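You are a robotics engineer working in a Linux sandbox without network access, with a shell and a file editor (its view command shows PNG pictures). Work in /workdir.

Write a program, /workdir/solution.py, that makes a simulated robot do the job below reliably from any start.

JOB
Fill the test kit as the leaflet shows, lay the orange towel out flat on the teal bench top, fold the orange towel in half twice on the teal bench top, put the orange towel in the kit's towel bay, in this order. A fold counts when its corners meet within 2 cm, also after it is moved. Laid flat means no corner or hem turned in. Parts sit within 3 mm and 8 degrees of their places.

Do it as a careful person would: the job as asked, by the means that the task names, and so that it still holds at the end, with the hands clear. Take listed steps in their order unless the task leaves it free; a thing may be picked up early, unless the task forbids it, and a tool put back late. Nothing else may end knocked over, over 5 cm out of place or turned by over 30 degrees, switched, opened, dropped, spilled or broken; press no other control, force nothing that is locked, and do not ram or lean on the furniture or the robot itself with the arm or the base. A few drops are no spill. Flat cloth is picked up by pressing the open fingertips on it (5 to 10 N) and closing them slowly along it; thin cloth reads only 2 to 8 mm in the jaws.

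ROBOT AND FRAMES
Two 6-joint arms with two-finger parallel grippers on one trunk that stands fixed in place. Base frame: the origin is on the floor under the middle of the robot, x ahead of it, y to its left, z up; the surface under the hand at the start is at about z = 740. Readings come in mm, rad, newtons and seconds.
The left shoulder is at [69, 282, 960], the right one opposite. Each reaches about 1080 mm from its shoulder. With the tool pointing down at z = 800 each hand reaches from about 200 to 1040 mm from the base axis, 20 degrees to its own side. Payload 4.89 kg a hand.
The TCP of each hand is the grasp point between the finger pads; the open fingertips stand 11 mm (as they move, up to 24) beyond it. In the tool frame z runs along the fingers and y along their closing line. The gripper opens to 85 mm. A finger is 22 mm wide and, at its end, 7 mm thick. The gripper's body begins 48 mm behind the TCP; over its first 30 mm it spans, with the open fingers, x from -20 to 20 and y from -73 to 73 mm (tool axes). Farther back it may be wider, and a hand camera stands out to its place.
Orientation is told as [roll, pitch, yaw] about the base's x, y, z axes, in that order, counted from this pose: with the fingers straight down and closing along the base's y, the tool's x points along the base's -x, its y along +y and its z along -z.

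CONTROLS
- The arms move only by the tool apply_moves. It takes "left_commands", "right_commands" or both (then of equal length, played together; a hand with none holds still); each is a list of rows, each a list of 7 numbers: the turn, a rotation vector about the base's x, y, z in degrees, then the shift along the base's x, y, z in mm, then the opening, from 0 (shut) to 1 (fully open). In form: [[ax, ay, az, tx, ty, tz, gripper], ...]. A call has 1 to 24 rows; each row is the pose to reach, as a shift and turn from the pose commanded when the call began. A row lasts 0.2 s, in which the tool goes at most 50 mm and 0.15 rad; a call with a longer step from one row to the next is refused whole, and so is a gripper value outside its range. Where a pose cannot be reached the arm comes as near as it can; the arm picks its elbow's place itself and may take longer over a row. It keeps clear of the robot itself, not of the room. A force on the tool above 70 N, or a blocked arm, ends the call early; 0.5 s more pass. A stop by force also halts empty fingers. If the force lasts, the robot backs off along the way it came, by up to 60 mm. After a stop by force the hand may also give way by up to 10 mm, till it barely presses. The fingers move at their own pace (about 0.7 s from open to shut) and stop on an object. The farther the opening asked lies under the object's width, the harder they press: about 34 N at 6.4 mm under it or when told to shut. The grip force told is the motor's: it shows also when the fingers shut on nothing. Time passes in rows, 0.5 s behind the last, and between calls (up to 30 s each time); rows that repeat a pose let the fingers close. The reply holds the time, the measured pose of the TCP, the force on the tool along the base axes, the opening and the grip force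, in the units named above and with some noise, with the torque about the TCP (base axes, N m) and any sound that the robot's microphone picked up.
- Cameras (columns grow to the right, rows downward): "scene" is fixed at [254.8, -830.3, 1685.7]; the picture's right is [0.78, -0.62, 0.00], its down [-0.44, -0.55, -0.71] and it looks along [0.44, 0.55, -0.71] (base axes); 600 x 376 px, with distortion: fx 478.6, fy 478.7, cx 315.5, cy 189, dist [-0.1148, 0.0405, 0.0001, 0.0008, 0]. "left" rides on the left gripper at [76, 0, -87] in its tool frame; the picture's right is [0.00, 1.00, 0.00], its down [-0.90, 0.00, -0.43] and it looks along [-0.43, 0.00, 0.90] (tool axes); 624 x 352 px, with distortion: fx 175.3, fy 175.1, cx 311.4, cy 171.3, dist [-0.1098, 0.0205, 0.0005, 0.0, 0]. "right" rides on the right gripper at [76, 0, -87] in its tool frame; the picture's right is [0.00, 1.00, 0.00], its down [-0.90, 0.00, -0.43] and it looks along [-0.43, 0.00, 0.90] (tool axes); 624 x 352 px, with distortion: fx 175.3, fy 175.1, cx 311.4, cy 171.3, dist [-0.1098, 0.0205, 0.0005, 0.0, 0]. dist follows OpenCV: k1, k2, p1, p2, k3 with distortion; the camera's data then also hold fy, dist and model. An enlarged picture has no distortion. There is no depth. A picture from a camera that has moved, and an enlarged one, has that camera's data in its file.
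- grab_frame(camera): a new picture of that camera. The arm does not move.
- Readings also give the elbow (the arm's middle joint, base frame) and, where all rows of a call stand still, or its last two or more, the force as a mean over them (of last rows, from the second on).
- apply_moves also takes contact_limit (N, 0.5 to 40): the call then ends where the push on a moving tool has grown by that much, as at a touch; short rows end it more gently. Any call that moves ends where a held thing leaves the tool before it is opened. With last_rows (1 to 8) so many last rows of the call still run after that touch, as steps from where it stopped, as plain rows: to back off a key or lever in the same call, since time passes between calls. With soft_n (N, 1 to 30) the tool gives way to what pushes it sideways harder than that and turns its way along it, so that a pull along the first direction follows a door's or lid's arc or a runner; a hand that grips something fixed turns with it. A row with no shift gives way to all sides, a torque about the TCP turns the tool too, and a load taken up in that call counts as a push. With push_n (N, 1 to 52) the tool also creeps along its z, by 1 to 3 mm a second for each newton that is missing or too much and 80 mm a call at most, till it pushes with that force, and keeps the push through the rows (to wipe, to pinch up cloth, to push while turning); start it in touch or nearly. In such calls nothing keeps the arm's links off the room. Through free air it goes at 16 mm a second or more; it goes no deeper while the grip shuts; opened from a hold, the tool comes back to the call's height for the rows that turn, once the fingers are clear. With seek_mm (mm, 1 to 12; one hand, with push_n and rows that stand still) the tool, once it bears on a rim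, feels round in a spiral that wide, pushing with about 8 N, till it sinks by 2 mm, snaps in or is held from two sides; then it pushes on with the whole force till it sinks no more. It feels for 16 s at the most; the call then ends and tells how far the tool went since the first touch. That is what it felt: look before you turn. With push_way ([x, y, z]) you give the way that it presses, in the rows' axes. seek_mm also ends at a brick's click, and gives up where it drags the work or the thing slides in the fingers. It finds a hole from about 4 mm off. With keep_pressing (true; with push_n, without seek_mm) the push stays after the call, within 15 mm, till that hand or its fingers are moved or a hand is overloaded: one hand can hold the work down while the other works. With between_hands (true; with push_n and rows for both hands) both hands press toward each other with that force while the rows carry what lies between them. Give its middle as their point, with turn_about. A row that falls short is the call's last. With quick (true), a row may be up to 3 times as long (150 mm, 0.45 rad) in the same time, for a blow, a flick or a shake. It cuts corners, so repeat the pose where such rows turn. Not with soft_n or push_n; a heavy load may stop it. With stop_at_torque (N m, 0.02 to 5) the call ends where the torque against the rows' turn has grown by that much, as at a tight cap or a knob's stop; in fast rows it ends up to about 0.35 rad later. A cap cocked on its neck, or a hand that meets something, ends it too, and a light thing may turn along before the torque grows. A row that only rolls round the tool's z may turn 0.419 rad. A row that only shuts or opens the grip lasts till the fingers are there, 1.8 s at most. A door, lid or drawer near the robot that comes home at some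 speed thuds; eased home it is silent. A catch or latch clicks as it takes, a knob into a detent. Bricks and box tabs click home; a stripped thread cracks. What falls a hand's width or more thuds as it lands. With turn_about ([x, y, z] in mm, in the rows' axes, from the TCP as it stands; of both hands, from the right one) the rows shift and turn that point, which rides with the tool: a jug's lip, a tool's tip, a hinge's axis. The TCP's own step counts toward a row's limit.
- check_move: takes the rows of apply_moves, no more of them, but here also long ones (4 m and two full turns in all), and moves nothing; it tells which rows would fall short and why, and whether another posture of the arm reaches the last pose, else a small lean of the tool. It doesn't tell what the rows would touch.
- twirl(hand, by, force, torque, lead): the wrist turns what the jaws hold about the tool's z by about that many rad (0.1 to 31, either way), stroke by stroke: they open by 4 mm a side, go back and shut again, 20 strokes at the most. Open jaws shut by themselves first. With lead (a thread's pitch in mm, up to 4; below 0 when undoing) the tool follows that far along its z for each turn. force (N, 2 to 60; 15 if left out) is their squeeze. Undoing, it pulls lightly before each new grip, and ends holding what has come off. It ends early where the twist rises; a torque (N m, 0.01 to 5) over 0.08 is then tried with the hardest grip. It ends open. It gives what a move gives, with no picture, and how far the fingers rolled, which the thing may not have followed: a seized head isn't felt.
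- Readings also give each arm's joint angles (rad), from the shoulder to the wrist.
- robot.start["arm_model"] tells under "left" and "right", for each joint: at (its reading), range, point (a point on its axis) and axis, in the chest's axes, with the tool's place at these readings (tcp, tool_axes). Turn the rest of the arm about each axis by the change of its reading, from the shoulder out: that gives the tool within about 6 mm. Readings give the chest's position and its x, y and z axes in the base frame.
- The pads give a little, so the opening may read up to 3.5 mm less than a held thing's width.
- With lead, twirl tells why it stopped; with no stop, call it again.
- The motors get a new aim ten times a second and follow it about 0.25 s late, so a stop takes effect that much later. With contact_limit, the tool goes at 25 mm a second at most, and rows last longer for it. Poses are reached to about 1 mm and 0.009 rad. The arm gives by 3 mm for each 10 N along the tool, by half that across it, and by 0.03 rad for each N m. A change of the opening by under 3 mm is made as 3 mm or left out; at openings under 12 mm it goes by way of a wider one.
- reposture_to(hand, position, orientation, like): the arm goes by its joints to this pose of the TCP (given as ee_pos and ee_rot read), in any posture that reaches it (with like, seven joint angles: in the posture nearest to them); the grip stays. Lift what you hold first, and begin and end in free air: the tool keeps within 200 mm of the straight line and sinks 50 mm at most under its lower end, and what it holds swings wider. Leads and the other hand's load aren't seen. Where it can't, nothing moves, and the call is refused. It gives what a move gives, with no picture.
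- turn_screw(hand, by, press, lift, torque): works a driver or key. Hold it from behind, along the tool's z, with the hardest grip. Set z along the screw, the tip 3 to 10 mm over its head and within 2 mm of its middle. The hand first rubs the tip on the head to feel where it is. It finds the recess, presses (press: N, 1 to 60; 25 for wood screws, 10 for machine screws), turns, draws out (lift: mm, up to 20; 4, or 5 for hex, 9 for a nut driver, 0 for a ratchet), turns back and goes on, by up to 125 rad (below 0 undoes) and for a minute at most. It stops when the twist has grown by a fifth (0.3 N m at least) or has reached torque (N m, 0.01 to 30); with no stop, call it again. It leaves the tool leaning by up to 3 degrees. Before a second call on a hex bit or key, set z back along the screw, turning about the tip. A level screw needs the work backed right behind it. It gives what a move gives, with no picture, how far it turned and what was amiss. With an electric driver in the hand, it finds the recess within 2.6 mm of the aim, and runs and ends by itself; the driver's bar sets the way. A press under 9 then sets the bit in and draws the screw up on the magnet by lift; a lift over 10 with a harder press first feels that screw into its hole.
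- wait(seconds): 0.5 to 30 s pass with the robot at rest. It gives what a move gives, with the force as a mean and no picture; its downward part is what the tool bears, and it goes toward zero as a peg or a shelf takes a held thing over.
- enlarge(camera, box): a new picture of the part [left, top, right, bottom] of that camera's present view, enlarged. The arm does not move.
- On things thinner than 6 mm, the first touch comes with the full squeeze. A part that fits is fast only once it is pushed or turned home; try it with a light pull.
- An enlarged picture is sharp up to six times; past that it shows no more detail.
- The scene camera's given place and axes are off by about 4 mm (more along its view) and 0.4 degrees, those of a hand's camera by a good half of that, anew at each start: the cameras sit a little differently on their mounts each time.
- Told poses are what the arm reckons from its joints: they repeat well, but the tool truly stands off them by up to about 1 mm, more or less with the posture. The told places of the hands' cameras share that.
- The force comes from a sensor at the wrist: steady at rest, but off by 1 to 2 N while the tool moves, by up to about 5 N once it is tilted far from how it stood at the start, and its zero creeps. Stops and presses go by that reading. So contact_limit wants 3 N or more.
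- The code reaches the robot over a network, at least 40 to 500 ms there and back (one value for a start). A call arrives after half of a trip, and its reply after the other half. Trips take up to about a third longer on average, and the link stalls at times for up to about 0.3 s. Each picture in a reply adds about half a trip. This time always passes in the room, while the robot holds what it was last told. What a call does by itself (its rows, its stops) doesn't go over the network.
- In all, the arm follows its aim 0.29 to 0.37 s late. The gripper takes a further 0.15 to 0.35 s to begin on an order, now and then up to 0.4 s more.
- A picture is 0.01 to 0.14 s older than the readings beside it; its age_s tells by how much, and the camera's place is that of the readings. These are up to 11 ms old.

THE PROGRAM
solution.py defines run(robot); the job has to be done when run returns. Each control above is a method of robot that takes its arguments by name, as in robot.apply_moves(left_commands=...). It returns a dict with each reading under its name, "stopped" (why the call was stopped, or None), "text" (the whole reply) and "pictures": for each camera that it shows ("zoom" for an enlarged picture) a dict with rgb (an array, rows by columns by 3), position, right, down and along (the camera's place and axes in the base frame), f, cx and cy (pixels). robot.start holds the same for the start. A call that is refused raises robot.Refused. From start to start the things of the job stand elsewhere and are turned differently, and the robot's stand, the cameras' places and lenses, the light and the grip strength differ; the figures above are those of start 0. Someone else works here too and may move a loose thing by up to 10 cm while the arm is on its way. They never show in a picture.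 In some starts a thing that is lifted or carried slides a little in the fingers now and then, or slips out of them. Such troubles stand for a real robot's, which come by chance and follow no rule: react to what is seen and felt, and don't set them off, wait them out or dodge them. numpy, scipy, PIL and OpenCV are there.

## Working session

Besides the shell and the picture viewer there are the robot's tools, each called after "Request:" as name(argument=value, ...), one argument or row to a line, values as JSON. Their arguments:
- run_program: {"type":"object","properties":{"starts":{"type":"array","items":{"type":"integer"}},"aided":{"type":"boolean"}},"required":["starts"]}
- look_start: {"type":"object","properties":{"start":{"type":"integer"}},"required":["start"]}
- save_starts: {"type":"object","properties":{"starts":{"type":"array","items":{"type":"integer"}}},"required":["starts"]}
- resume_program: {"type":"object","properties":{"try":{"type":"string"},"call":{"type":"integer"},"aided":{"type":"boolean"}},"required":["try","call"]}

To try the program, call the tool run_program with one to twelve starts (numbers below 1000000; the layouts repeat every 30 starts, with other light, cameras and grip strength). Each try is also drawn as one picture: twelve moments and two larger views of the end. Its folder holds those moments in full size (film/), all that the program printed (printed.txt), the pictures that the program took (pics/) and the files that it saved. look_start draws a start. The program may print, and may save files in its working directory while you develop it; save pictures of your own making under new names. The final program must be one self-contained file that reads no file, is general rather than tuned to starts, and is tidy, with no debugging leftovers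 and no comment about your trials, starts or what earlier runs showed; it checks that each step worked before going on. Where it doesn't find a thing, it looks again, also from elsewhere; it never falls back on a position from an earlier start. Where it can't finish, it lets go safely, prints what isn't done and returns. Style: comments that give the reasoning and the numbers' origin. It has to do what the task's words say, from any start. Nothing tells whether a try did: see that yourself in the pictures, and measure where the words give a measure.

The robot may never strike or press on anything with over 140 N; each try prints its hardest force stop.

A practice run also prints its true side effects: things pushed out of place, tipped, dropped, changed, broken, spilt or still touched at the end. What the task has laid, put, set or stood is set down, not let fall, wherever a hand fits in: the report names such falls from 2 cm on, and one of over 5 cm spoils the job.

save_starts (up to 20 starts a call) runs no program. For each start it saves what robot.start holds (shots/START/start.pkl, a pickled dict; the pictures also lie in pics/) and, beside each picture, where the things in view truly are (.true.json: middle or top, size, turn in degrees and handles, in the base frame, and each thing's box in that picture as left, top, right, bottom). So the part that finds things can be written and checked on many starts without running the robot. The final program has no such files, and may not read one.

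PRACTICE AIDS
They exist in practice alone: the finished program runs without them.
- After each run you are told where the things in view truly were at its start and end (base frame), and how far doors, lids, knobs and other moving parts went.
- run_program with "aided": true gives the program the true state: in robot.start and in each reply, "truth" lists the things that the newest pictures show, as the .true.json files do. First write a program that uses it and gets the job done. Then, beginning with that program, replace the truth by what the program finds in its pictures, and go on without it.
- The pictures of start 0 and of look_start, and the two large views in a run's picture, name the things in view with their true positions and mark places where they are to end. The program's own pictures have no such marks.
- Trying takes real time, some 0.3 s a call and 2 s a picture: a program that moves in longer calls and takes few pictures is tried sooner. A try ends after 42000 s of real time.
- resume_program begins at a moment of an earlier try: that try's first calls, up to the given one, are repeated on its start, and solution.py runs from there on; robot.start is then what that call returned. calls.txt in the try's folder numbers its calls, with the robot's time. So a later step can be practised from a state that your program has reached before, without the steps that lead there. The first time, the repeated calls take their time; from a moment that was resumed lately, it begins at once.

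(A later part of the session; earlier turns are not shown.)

Request:
run_program(
  starts=[258,259,260,261,262,263,264,265,266,267],
)

```text
start 258: the program ran to its end; ended at 499 s after 268 calls; force stops 0; side effects: none; picture: runs/049_start258/film.png
truly, at the start (base frame, mm): blue test gauge middle [388.0, -113.0, 755.0], turned -93.0 degrees; green test gauge middle [548.0, -173.0, 755.0], turned 61.0 degrees; red test gauge middle [659.0, -105.0, 755.0], turned 109.0 degrees; small test adapter middle [561.0, -33.0, 756.0], turned -85.0 degrees; test coupling middle [403.0, -211.0, 758.0], turned -67.0 degrees; medium test adapter middle [621.0, -192.0, 756.0], turned -150.0 degrees; test coupling middle [564.0, -100.0, 758.0], turned 10.0 degrees; large test adapter middle [657.0, 47.0, 756.0], turned 133.0 degrees; test coupling middle [448.0, -135.0, 758.0], turned -153.0 degrees; orange towel middle [521.0, 178.0, 757.0], its own corners [[574.0, 196.0, 741.0], [628.0, 152.0, 747.0], [436.0, 155.0, 741.0], [508.0, 251.0, 775.0]], 31% lying open; teal bench top top [650.0, -70.0, 740.0], turned -90.0 degrees; kit's towel bay top [572.0, -395.0, 744.0], turned -90.0 degrees; test kit case middle [508.0, -395.0, 754.0], turned -90.0 degrees; test kit leaflet middle [860.0, -178.0, 873.0], turned -88.0 degrees
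truly, at the end (base frame, mm): blue test gauge middle [438.0, -327.0, 767.0], turned -90.0 degrees; green test gauge middle [437.0, -394.0, 767.0], turned -87.0 degrees; red test gauge middle [438.0, -463.0, 767.0], turned -92.0 degrees; small test adapter middle [371.0, -343.0, 768.0], turned -93.0 degrees; test coupling middle [372.0, -443.0, 770.0], turned -66.0 degrees; medium test adapter middle [373.0, -410.0, 768.0], turned -150.0 degrees; test coupling middle [373.0, -311.0, 770.0], turned 10.0 degrees; large test adapter middle [373.0, -477.0, 768.0], turned 148.0 degrees; test coupling middle [373.0, -377.0, 770.0], turned -153.0 degrees; orange towel middle [571.0, -394.0, 749.0], its own corners [[504.0, -316.0, 748.0], [499.0, -332.0, 746.0], [503.0, -331.0, 745.0], [507.0, -321.0, 751.0]], 28% lying open; teal bench top top [650.0, -70.0, 740.0], turned -90.0 degrees; kit's towel bay top [572.0, -395.0, 744.0], turned -90.0 degrees; test kit case middle [508.0, -395.0, 754.0], turned -90.0 degrees; test kit leaflet middle [860.0, -178.0, 873.0], turned -88.0 degrees
The towel lies folded in its bay.
The kit is full.

start 259: the program ran to its end; ended at 477 s after 239 calls; force stops 0; side effects: none; picture: runs/049_start259/film.png
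truly, at the start (base frame, mm): blue test gauge middle [650.0, -148.0, 755.0], turned 31.0 degrees; green test gauge middle [760.0, -87.0, 755.0], turned -123.0 degrees; red test gauge middle [642.0, 13.0, 755.0], turned -114.0 degrees; small test adapter middle [597.0, 88.0, 756.0], turned 130.0 degrees; test coupling middle [679.0, -68.0, 758.0], turned 130.0 degrees; medium test adapter middle [513.0, -36.0, 756.0], turned -78.0 degrees; test coupling middle [505.0, -171.0, 758.0], turned 90.0 degrees; large test adapter middle [395.0, -49.0, 756.0], turned -72.0 degrees; test coupling middle [601.0, -73.0, 758.0], turned 60.0 degrees; orange towel middle [541.0, 178.0, 753.0], its own corners [[597.0, 203.0, 741.0], [659.0, 167.0, 748.0], [469.0, 152.0, 741.0], [417.0, 250.0, 741.0]], 36% lying open; teal bench top top [700.0, -20.0, 740.0], turned -90.0 degrees; kit's towel bay top [622.0, -345.0, 744.0], turned -90.0 degrees; test kit case middle [558.0, -345.0, 754.0], turned -90.0 degrees
truly, at the end (base frame, mm): blue test gauge middle [488.0, -277.0, 767.0], turned -87.0 degrees; green test gauge middle [487.0, -345.0, 767.0], turned -91.0 degrees; red test gauge middle [488.0, -413.0, 767.0], turned -90.0 degrees; small test adapter middle [422.0, -293.0, 768.0], turned 152.0 degrees; test coupling middle [422.0, -261.0, 770.0], turned 130.0 degrees; medium test adapter middle [423.0, -360.0, 768.0], turned -90.0 degrees; test coupling middle [423.0, -393.0, 770.0], turned 91.0 degrees; large test adapter middle [422.0, -427.0, 768.0], turned -90.0 degrees; test coupling middle [422.0, -327.0, 770.0], turned 60.0 degrees; orange towel middle [623.0, -341.0, 748.0], its own corners [[554.0, -274.0, 746.0], [554.0, -278.0, 745.0], [554.0, -274.0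, 750.0], [553.0, -269.0, 748.0]], 27% lying open; teal bench top top [700.0, -20.0, 740.0], turned -90.0 degrees; kit's towel bay top [622.0, -345.0, 744.0], turned -90.0 degrees; test kit case middle [558.0, -345.0, 754.0], turned -90.0 degrees; test kit leaflet middle [920.0, -138.0, 873.0], turned -89.0 degrees
The towel lies folded in its bay.
The kit is full.

start 260: the program ran to its end; ended at 439 s after 227 calls; force stops 0; side effects: none; picture: runs/049_start260/film.png
truly, at the start (base frame, mm): blue test gauge middle [741.0, -88.0, 755.0], turned 89.0 degrees; green test gauge middle [602.0, 37.0, 755.0], turned 68.0 degrees; red test gauge middle [580.0, -116.0, 755.0], turned 87.0 degrees; small test adapter middle [441.0, -38.0, 756.0], turned 174.0 degrees; test coupling middle [469.0, 149.0, 758.0], turned -14.0 degrees; medium test adapter middle [511.0, -113.0, 756.0], turned 41.0 degrees; test coupling middle [534.0, 79.0, 758.0], turned 1.0 degrees; large test adapter middle [566.0, 122.0, 756.0], turned -80.0 degrees; test coupling middle [474.0, 108.0, 758.0], turned -133.0 degrees; orange towel middle [542.0, 295.0, 753.0], its own corners [[602.0, 315.0, 741.0], [641.0, 255.0, 772.0], [460.0, 253.0, 741.0], [425.0, 397.0, 741.0]], 41% lying open; teal bench top top [700.0, 30.0, 740.0], turned -90.0 degrees; kit's towel bay top [622.0, -295.0, 744.0], turned -90.0 degrees; test kit case middle [558.0, -295.0, 754.0], turned -90.0 degrees; test kit leaflet middle [913.0, -40.0, 873.0], turned -92.0 degrees
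truly, at the end (base frame, mm): blue test gauge middle [487.0, -226.0, 767.0], turned -92.0 degrees; green test gauge middle [487.0, -294.0, 767.0], turned -90.0 degrees; red test gauge middle [487.0, -362.0, 767.0], turned -86.0 degrees; small test adapter middle [422.0, -243.0, 768.0], turned -150.0 degrees; test coupling middle [423.0, -211.0, 770.0], turned -15.0 degrees; medium test adapter middle [423.0, -310.0, 768.0], turned 29.0 degrees; test coupling middle [422.0, -344.0, 770.0], turned 1.0 degrees; large test adapter middle [423.0, -377.0, 768.0], turned -91.0 degrees; test coupling middle [423.0, -277.0, 770.0], turned -133.0 degrees; orange towel middle [618.0, -293.0, 748.0], its own corners [[547.0, -221.0, 746.0], [551.0, -230.0, 745.0], [552.0, -223.0, 753.0], [550.0, -219.0, 747.0]], 27% lying open; teal bench top top [700.0, 30.0, 740.0], turned -90.0 degrees; kit's towel bay top [622.0, -295.0, 744.0], turned -90.0 degrees; test kit case middle [558.0, -295.0, 754.0], turned -90.0 degrees
The towel lies folded in its bay.
The kit is full.

start 261: the program ran to its end; ended at 737 s after 362 calls; force stops 0; side effects: none; picture: runs/049_start261/film.png
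truly, at the start (base frame, mm): blue test gauge middle [493.0, 3.0, 755.0], turned -103.0 degrees; green test gauge middle [611.0, -31.0, 755.0], turned -89.0 degrees; red test gauge middle [784.0, 40.0, 755.0], turned -125.0 degrees; small test adapter middle [655.0, 164.0, 756.0], turned -105.0 degrees; test coupling middle [723.0, -28.0, 758.0], turned 9.0 degrees; medium test adapter middle [708.0, -136.0, 756.0], turned 102.0 degrees; test coupling middle [688.0, -80.0, 758.0], turned -13.0 degrees; large test adapter middle [644.0, 68.0, 756.0], turned -64.0 degrees; test coupling middle [505.0, 128.0, 758.0], turned 52.0 degrees; orange towel middle [593.0, 290.0, 755.0], its own corners [[645.0, 312.0, 741.0], [699.0, 249.0, 743.0], [484.0, 272.0, 741.0], [598.0, 368.0, 747.0]], 31% lying open; teal bench top top [750.0, 30.0, 740.0], turned -90.0 degrees; kit's towel bay top [672.0, -295.0, 744.0], turned -90.0 degrees; test kit case middle [608.0, -295.0, 754.0], turned -90.0 degrees
truly, at the end (base frame, mm): blue test gauge middle [538.0, -226.0, 767.0], turned -91.0 degrees; green test gauge middle [538.0, -295.0, 767.0], turned -91.0 degrees; red test gauge middle [537.0, -363.0, 767.0], turned -91.0 degrees; small test adapter middle [473.0, -243.0, 768.0], turned 150.0 degrees; test coupling middle [472.0, -277.0, 770.0], turned 9.0 degrees; medium test adapter middle [473.0, -310.0, 768.0], turned 88.0 degrees; test coupling middle [472.0, -344.0, 770.0], turned -13.0 degrees; large test adapter middle [472.0, -377.0, 768.0], turned -89.0 degrees; test coupling middle [472.0, -211.0, 770.0], turned 122.0 degrees; orange towel middle [669.0, -292.0, 748.0], its own corners [[603.0, -227.0, 745.0], [600.0, -228.0, 753.0], [599.0, -216.0, 750.0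], [598.0, -226.0, 747.0]], 27% lying open; teal bench top top [750.0, 30.0, 740.0], turned -90.0 degrees; kit's towel bay top [672.0, -295.0, 744.0], turned -90.0 degrees; test kit case middle [608.0, -295.0, 754.0], turned -90.0 degrees; test kit leaflet middle [958.0, -80.0, 873.0], turned -84.0 degrees
The towel lies folded in its bay.
The kit is full.

start 262: the program ran to its end; ended at 565 s after 281 calls; force stops 0; side effects: none; picture: runs/049_start262/film.png
truly, at the start (base frame, mm): blue test gauge middle [451.0, 51.0, 755.0], turned 83.0 degrees; green test gauge middle [622.0, 42.0, 755.0], turned -82.0 degrees; red test gauge middle [417.0, -82.0, 755.0], turned -111.0 degrees; small test adapter middle [546.0, -117.0, 756.0], turned -30.0 degrees; test coupling middle [609.0, -23.0, 758.0], turned -7.0 degrees; medium test adapter middle [506.0, 113.0, 756.0], turned -177.0 degrees; test coupling middle [698.0, 7.0, 758.0], turned 89.0 degrees; large test adapter middle [581.0, 139.0, 756.0], turned -146.0 degrees; test coupling middle [484.0, -125.0, 758.0], turned -73.0 degrees; orange towel middle [554.0, 281.0, 754.0], its own corners [[602.0, 308.0, 741.0], [664.0, 272.0, 752.0], [468.0, 220.0, 741.0], [534.0, 356.0, 750.0]], 34% lying open; teal bench top top [700.0, 30.0, 740.0], turned -90.0 degrees; kit's towel bay top [622.0, -295.0, 744.0], turned -90.0 degrees; test kit case middle [558.0, -295.0, 754.0], turned -90.0 degrees; test kit leaflet middle [925.0, -143.0, 873.0], turned -87.0 degrees
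truly, at the end (base frame, mm): blue test gauge middle [487.0, -231.0, 767.0], turned -87.0 degrees; green test gauge middle [487.0, -299.0, 767.0], turned -90.0 degrees; red test gauge middle [487.0, -368.0, 767.0], turned -91.0 degrees; small test adapter middle [423.0, -247.0, 768.0], turned -31.0 degrees; test coupling middle [422.0, -281.0, 770.0], turned -4.0 degrees; medium test adapter middle [422.0, -314.0, 768.0], turned -151.0 degrees; test coupling middle [422.0, -215.0, 770.0], turned 89.0 degrees; large test adapter middle [422.0, -381.0, 768.0], turned -148.0 degrees; test coupling middle [422.0, -346.0, 770.0], turned -43.0 degrees; orange towel middle [618.0, -295.0, 749.0], its own corners [[555.0, -230.0, 745.0], [547.0, -225.0, 749.0], [547.0, -222.0, 747.0], [550.0, -230.0, 747.0]], 26% lying open; teal bench top top [700.0, 30.0, 740.0], turned -90.0 degrees; kit's towel bay top [622.0, -299.0, 744.0], turned -90.0 degrees; test kit case middle [558.0, -299.0, 754.0], turned -90.0 degrees; test kit leaflet middle [925.0, -143.0, 873.0], turned -87.0 degrees
The towel lies folded in its bay.
The kit is full.

start 263: the program ran to its end; ended at 530 s after 245 calls; force stops 0; side effects: none; picture: runs/049_start263/film.png
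truly, at the start (base frame, mm): blue test gauge middle [717.0, 43.0, 755.0], turned 93.0 degrees; green test gauge middle [793.0, -233.0, 755.0], turned -23.0 degrees; red test gauge middle [745.0, -140.0, 755.0], turned 50.0 degrees; small test adapter middle [594.0, 27.0, 756.0], turned 160.0 degrees; test coupling middle [633.0, -158.0, 758.0], turned 30.0 degrees; medium test adapter middle [661.0, -104.0, 756.0], turned 41.0 degrees; test coupling middle [586.0, -27.0, 758.0], turned 2.0 degrees; large test adapter middle [457.0, -136.0, 756.0], turned -91.0 degrees; test coupling middle [615.0, -210.0, 758.0], turned -174.0 degrees; orange towel middle [630.0, 194.0, 755.0], its own corners [[684.0, 212.0, 741.0], [739.0, 153.0, 742.0], [552.0, 202.0, 741.0], [617.0, 267.0, 757.0]], 33% lying open; teal bench top top [750.0, -70.0, 740.0], turned -90.0 degrees; kit's towel bay top [672.0, -395.0, 744.0], turned -90.0 degrees; test kit case middle [608.0, -395.0, 754.0], turned -90.0 degrees
truly, at the end (base frame, mm): blue test gauge middle [538.0, -328.0, 767.0], turned -93.0 degrees; green test gauge middle [537.0, -396.0, 767.0], turned -83.0 degrees; red test gauge middle [537.0, -464.0, 767.0], turned -90.0 degrees; small test adapter middle [472.0, -343.0, 768.0], turned 150.0 degrees; test coupling middle [473.0, -378.0, 770.0], turned 30.0 degrees; medium test adapter middle [473.0, -411.0, 768.0], turned 31.0 degrees; test coupling middle [472.0, -312.0, 770.0], turned 3.0 degrees; large test adapter middle [472.0, -478.0, 768.0], turned -89.0 degrees; test coupling middle [472.0, -444.0, 770.0], turned -174.0 degrees; orange towel middle [669.0, -396.0, 748.0], its own corners [[598.0, -329.0, 746.0], [601.0, -332.0, 745.0], [604.0, -321.0,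 749.0], [602.0, -319.0, 746.0]], 27% lying open; teal bench top top [750.0, -70.0, 740.0], turned -90.0 degrees; kit's towel bay top [672.0, -395.0, 744.0], turned -90.0 degrees; test kit case middle [608.0, -395.0, 754.0], turned -90.0 degrees; test kit leaflet middle [961.0, -172.0, 873.0], turned -88.0 degrees
The towel lies folded in its bay.
The kit is full.

start 264: the program ran to its end; ended at 885 s after 375 calls; force stops 0; side effects: none; picture: runs/049_start264/film.png
truly, at the start (base frame, mm): blue test gauge middle [478.0, -119.0, 755.0], turned 145.0 degrees; green test gauge middle [703.0, -165.0, 755.0], turned -103.0 degrees; red test gauge middle [634.0, 53.0, 755.0], turned 87.0 degrees; small test adapter middle [571.0, -114.0, 756.0], turned -166.0 degrees; test coupling middle [529.0, 2.0, 758.0], turned 83.0 degrees; medium test adapter middle [360.0, -94.0, 756.0], turned 47.0 degrees; test coupling middle [555.0, -160.0, 758.0], turned 51.0 degrees; large test adapter middle [335.0, -246.0, 756.0], turned 175.0 degrees; test coupling middle [381.0, -142.0, 758.0], turned 54.0 degrees; orange towel middle [508.0, 194.0, 756.0], its own corners [[560.0, 216.0, 741.0], [606.0, 147.0, 752.0], [403.0, 174.0, 741.0], [533.0, 277.0, 758.0]], 32% lying open; teal bench top top [650.0, -70.0, 740.0], turned -90.0 degrees; kit's towel bay top [572.0, -395.0, 744.0], turned -90.0 degrees; test kit leaflet middle [877.0, -199.0, 873.0], turned -91.0 degrees; test kit case middle [508.0, -395.0, 754.0], turned -90.0 degrees
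truly, at the end (base frame, mm): blue test gauge middle [437.0, -326.0, 767.0], turned -91.0 degrees; green test gauge middle [437.0, -395.0, 767.0], turned -93.0 degrees; red test gauge middle [436.0, -463.0, 767.0], turned -87.0 degrees; small test adapter middle [373.0, -343.0, 768.0], turned -150.0 degrees; test coupling middle [373.0, -311.0, 770.0], turned 83.0 degrees; medium test adapter middle [372.0, -410.0, 768.0], turned 31.0 degrees; test coupling middle [373.0, -376.0, 770.0], turned 53.0 degrees; large test adapter middle [372.0, -477.0, 768.0], turned 151.0 degrees; test coupling middle [372.0, -443.0, 770.0], turned 80.0 degrees; orange towel middle [495.0, 157.0, 743.0], its own corners [[633.0, 47.0, 768.0], [382.0, 20.0, 741.0], [339.0, 297.0, 741.0], [634.0, 292.0, 743.0]], 92% lying open; teal bench top top [650.0, -70.0, 740.0], turned -90.0 degrees; kit's towel bay top [572.0, -395.0, 744.0], turned -90.0 degrees
Not done: the towel is not stowed. What stopped the work: the towel does not lie flat.
The kit is full.

start 265: the program ran to its end; ended at 701 s after 280 calls; force stops 0; side effects: none; picture: runs/049_start265/film.png
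truly, at the start (base frame, mm): blue test gauge middle [516.0, -34.0, 755.0], turned -99.0 degrees; green test gauge middle [421.0, 14.0, 755.0], turned 86.0 degrees; red test gauge middle [625.0, -67.0, 755.0], turned -142.0 degrees; small test adapter middle [692.0, -116.0, 756.0], turned 11.0 degrees; test coupling middle [432.0, -48.0, 758.0], turned 21.0 degrees; medium test adapter middle [554.0, -136.0, 756.0], turned 21.0 degrees; test coupling middle [724.0, -60.0, 758.0], turned 123.0 degrees; large test adapter middle [669.0, 67.0, 756.0], turned 102.0 degrees; test coupling middle [722.0, -198.0, 758.0], turned 52.0 degrees; orange towel middle [523.0, 238.0, 757.0], its own corners [[567.0, 284.0, 741.0], [630.0, 237.0, 770.0], [461.0, 193.0, 741.0], [480.0, 314.0, 744.0]], 30% lying open; teal bench top top [650.0, -20.0, 740.0], turned -90.0 degrees; kit's towel bay top [572.0, -345.0, 744.0], turned -90.0 degrees; test kit case middle [508.0, -345.0, 754.0], turned -90.0 degrees; test kit leaflet middle [865.0, -103.0, 873.0], turned -92.0 degrees
truly, at the end (base frame, mm): blue test gauge middle [440.0, -277.0, 767.0], turned -92.0 degrees; green test gauge middle [438.0, -345.0, 767.0], turned -87.0 degrees; red test gauge middle [436.0, -414.0, 767.0], turned -96.0 degrees; small test adapter middle [374.0, -291.0, 768.0], turned 29.0 degrees; test coupling middle [372.0, -392.0, 770.0], turned 22.0 degrees; medium test adapter middle [373.0, -359.0, 768.0], turned 29.0 degrees; test coupling middle [376.0, -260.0, 770.0], turned 122.0 degrees; large test adapter middle [371.0, -425.0, 768.0], turned 89.0 degrees; test coupling middle [374.0, -326.0, 770.0], turned 50.0 degrees; orange towel middle [571.0, -348.0, 750.0], its own corners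 [[507.0, -267.0, 748.0], [501.0, -283.0, 747.0], [507.0, -282.0, 745.0], [505.0, -278.0, 750.0]], 27% lying open; teal bench top top [650.0, -20.0, 740.0], turned -90.0 degrees; kit's towel bay top [572.0, -349.0, 744.0], turned -91.0 degrees; test kit case middle [509.0, -348.0, 754.0], turned -91.0 degrees
The towel lies folded in its bay.
The kit is full.

start 266: the program ran to its end; ended at 534 s after 232 calls; force stops 0; side effects: none; picture: runs/049_start266/film.png
truly, at the start (base frame, mm): blue test gauge middle [490.0, -236.0, 755.0], turned 102.0 degrees; green test gauge middle [629.0, -215.0, 755.0], turned 165.0 degrees; red test gauge middle [695.0, -1.0, 755.0], turned 150.0 degrees; small test adapter middle [752.0, -231.0, 756.0], turned -140.0 degrees; test coupling middle [650.0, -108.0, 758.0], turned -48.0 degrees; medium test adapter middle [480.0, -32.0, 756.0], turned 52.0 degrees; test coupling middle [579.0, -124.0, 758.0], turned 132.0 degrees; large test adapter middle [602.0, -49.0, 756.0], turned 12.0 degrees; test coupling middle [679.0, -67.0, 758.0], turned -78.0 degrees; orange towel middle [586.0, 174.0, 756.0], its own corners [[629.0, 191.0, 741.0], [689.0, 174.0, 745.0], [513.0, 147.0, 741.0], [521.0, 223.0, 741.0]], 26% lying open; teal bench top top [750.0, -70.0, 740.0], turned -90.0 degrees; kit's towel bay top [672.0, -395.0, 744.0], turned -90.0 degrees; test kit case middle [608.0, -395.0, 754.0], turned -90.0 degrees
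truly, at the end (base frame, mm): blue test gauge middle [537.0, -328.0, 767.0], turned -88.0 degrees; green test gauge middle [538.0, -395.0, 767.0], turned -93.0 degrees; red test gauge middle [537.0, -463.0, 767.0], turned -91.0 degrees; small test adapter middle [472.0, -343.0, 768.0], turned -149.0 degrees; test coupling middle [472.0, -377.0, 770.0], turned -48.0 degrees; medium test adapter middle [473.0, -411.0, 768.0], turned 32.0 degrees; test coupling middle [472.0, -443.0, 770.0], turned 132.0 degrees; large test adapter middle [472.0, -478.0, 768.0], turned 32.0 degrees; test coupling middle [472.0, -311.0, 770.0], turned -79.0 degrees; orange towel middle [669.0, -397.0, 747.0], its own corners [[600.0, -329.0, 747.0], [602.0, -329.0, 745.0], [601.0, -334.0, 754.0], [598.0, -325.0, 748.0]], 27% lying open; teal bench top top [750.0, -70.0, 740.0], turned -90.0 degrees; kit's towel bay top [672.0, -395.0, 744.0], turned -90.0 degrees; test kit case middle [608.0, -395.0, 754.0], turned -90.0 degrees
The towel lies folded in its bay.
The kit is full.

start 267: the program ran to its end; ended at 468 s after 225 calls; force stops 0; side effects: none; picture: runs/049_start267/film.png
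truly, at the start (base frame, mm): blue test gauge middle [399.0, -154.0, 755.0], turned 54.0 degrees; green test gauge middle [717.0, -213.0, 755.0], turned 107.0 degrees; red test gauge middle [638.0, -19.0, 755.0], turned -123.0 degrees; small test adapter middle [640.0, -180.0, 756.0], turned 105.0 degrees; test coupling middle [517.0, -293.0, 758.0], turned 174.0 degrees; medium test adapter middle [681.0, -104.0, 756.0], turned 47.0 degrees; test coupling middle [620.0, -243.0, 758.0], turned -84.0 degrees; large test adapter middle [403.0, -290.0, 756.0], turned 113.0 degrees; test coupling middle [623.0, -91.0, 758.0], turned -40.0 degrees; orange towel middle [552.0, 182.0, 756.0], its own corners [[610.0, 203.0, 741.0], [663.0, 137.0, 754.0], [455.0, 149.0, 741.0], [442.0, 278.0, 741.0]], 37% lying open; teal bench top top [700.0, -120.0, 740.0], turned -90.0 degrees; kit's towel bay top [622.0, -445.0, 744.0], turned -90.0 degrees; test kit case middle [558.0, -445.0, 754.0], turned -90.0 degrees; test kit leaflet middle [889.0, -196.0, 873.0], turned -92.0 degrees
truly, at the end (base frame, mm): blue test gauge middle [488.0, -377.0, 767.0], turned -90.0 degrees; green test gauge middle [488.0, -445.0, 767.0], turned -89.0 degrees; red test gauge middle [487.0, -512.0, 767.0], turned -93.0 degrees; small test adapter middle [423.0, -393.0, 768.0], turned 90.0 degrees; test coupling middle [422.0, -493.0, 770.0], turned 175.0 degrees; medium test adapter middle [423.0, -459.0, 768.0], turned 29.0 degrees; test coupling middle [423.0, -427.0, 770.0], turned -84.0 degrees; large test adapter middle [422.0, -527.0, 768.0], turned 149.0 degrees; test coupling middle [423.0, -361.0, 770.0], turned -40.0 degrees; orange towel middle [620.0, -447.0, 748.0], its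 own corners [[550.0, -374.0, 746.0], [553.0, -381.0, 745.0], [553.0, -377.0, 752.0], [555.0, -375.0, 748.0]], 27% lying open; teal bench top top [700.0, -120.0, 740.0], turned -90.0 degrees; kit's towel bay top [622.0, -445.0, 744.0], turned -90.0 degrees; test kit case middle [558.0, -445.0, 754.0], turned -90.0 degrees; test kit leaflet middle [889.0, -196.0, 873.0], turned -92.0 degrees
The towel lies folded in its bay.
The kit is full.
```

```bash
cd /workdir; cmp solution.py dev/solution_049.py && echo same; wc -l solution.py; python3 -m py_compile solution.py && echo compiles; grep -nE "open\(|pickle|truth|imwrite|np\.save|\.load\(" solution.py | head; cat dev/gaps.py | head -60; ls runs | tail -14
```

```text
same
1886 solution.py
compiles
import sys,numpy as np,json
for l in sys.stdin:
    if not l.strip(): continue
    n,c=l.split(' ',1); C=np.array(json.loads(c)); print(n,round(max(np.linalg.norm(a-b) for a in C for b in C),1),end='; ')
print()
047_start256
047_start257
048_start251
048_start257
049_start258
049_start259
049_start260
049_start261
049_start262
049_start263
049_start264
049_start265
049_start266
049_start267
```

```bash
cd /workdir; for s in 258 259 260 261 262 263 264 265 266 267; do echo "=== $s"; ls runs/049_start$s | tr '\n' ' '; echo; cat runs/049_start$s/printed.txt | tail -20; wc -l runs/049_start$s/calls.txt; grep -ciE "left the|slip|thud|leaves" runs/049_start$s/calls.txt; done
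```

```text
=== 258
calls.txt film film.png pics printed.txt solution.py 
The towel lies folded in its bay.
The kit is full.
268 runs/049_start258/calls.txt
0
=== 259
calls.txt film film.png pics printed.txt solution.py 
The towel lies folded in its bay.
The kit is full.
239 runs/049_start259/calls.txt
0
=== 260
calls.txt film film.png pics printed.txt solution.py 
The towel lies folded in its bay.
The kit is full.
227 runs/049_start260/calls.txt
0
=== 261
calls.txt film film.png pics printed.txt solution.py 
The towel lies folded in its bay.
The kit is full.
362 runs/049_start261/calls.txt
0
=== 262
calls.txt film film.png pics printed.txt solution.py 
The towel lies folded in its bay.
The kit is full.
281 runs/049_start262/calls.txt
0
=== 263
calls.txt film film.png pics printed.txt solution.py 
The towel lies folded in its bay.
The kit is full.
245 runs/049_start263/calls.txt
0
=== 264
calls.txt film film.png pics printed.txt solution.py 
Not done: the towel is not stowed. What stopped the work: the towel does not lie flat.
The kit is full.
375 runs/049_start264/calls.txt
0
=== 265
calls.txt film film.png pics printed.txt solution.py 
The towel lies folded in its bay.
The kit is full.
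280 runs/049_start265/calls.txt
0
=== 266
calls.txt film film.png pics printed.txt solution.py 
The towel lies folded in its bay.
The kit is full.
232 runs/049_start266/calls.txt
0
=== 267
calls.txt film film.png pics printed.txt solution.py 
The towel lies folded in its bay.
The kit is full.
225 runs/049_start267/calls.txt
0
```

View /workdir/runs/049_start264/film.png

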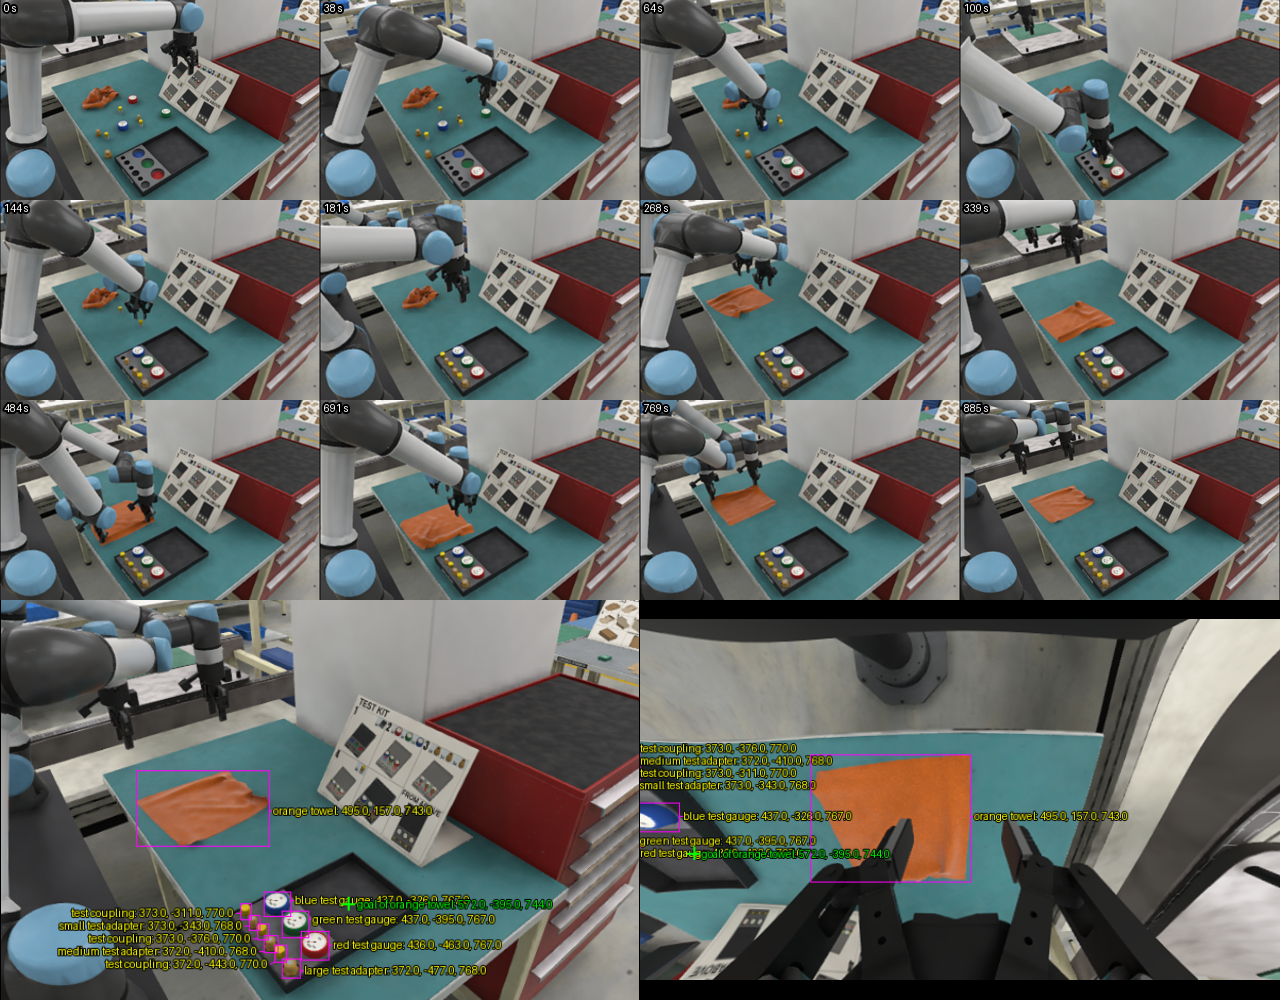

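```bash
cd /workdir; head -c 1200 runs/049_start261/calls.txt; echo; for s in 261 262 264 259; do echo "== $s"; awk '{print $2, $3}' runs/049_start$s/calls.txt | awk '{print $1}' | head -0; grep -oE "(apply_moves|grab_frame|enlarge|check_move|reposture_to|wait)" runs/049_start$s/calls.txt | sort | uniq -c | tr '\n' ' '; echo; grep -iE "stop" runs/049_start$s/calls.txt | cut -c1-200 | sed -E 's/^[0-9 .:]+//' | grep -oiE "stop.*" | sed -E 's/[0-9.]+//g' | sort | uniq -c; done
```

```text
1 1.8 s apply_moves
2 3.3 s apply_moves
3 3.5 s enlarge
4 6.4 s apply_moves
5 7.6 s apply_moves
6 7.8 s enlarge
7 10.6 s apply_moves
8 10.8 s enlarge
9 14.7 s apply_moves
10 14.9 s enlarge
11 17.7 s apply_moves
12 17.9 s enlarge
13 19.1 s apply_moves
14 20.9 s apply_moves
15 23.4 s apply_moves
16 27.0 s apply_moves
17 27.2 s enlarge
18 28.8 s apply_moves
19 31.2 s apply_moves
20 32.7 s apply_moves
21 34.0 s apply_moves
22 34.1 s enlarge
23 37.1 s apply_moves
24 37.3 s enlarge
25 38.5 s apply_moves
26 40.2 s apply_moves
27 42.6 s apply_moves
28 45.2 s apply_moves
29 45.4 s enlarge
30 47.0 s apply_moves
31 49.4 s apply_moves
32 50.9 s apply_moves
33 52.1 s apply_moves
34 52.3 s enlarge
35 54.9 s apply_moves
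36 55.1 s enlarge
37 56.3 s apply_moves
38 58.0 s apply_moves
39 60.6 s apply_moves
40 63.2 s apply_moves
41 63.4 s enlarge
42 65.0 s apply_moves
43 66.8 s apply_moves
44 68.4 s apply_moves
45 69.9 s apply_moves
46 71.1 s apply_moves
47 71.3 s enlarge
48 73.9 s apply_moves
49 74.1 s enlarge
50 75.3 s apply_moves
51 77.1 s apply_moves
52 78.7 s apply_moves
53 82.6 s apply_moves
54 82.8 s enlarge
55 84.2 s apply_moves
56 86.5 s apply_moves
57 88.7 s apply_moves
58 89.9 s apply_moves
== 261
    282 apply_moves      80 enlarge 
== 262
    223 apply_moves      58 enlarge 
== 264
    319 apply_moves      56 enlarge 
== 259
    184 apply_moves      55 enlarge 
```

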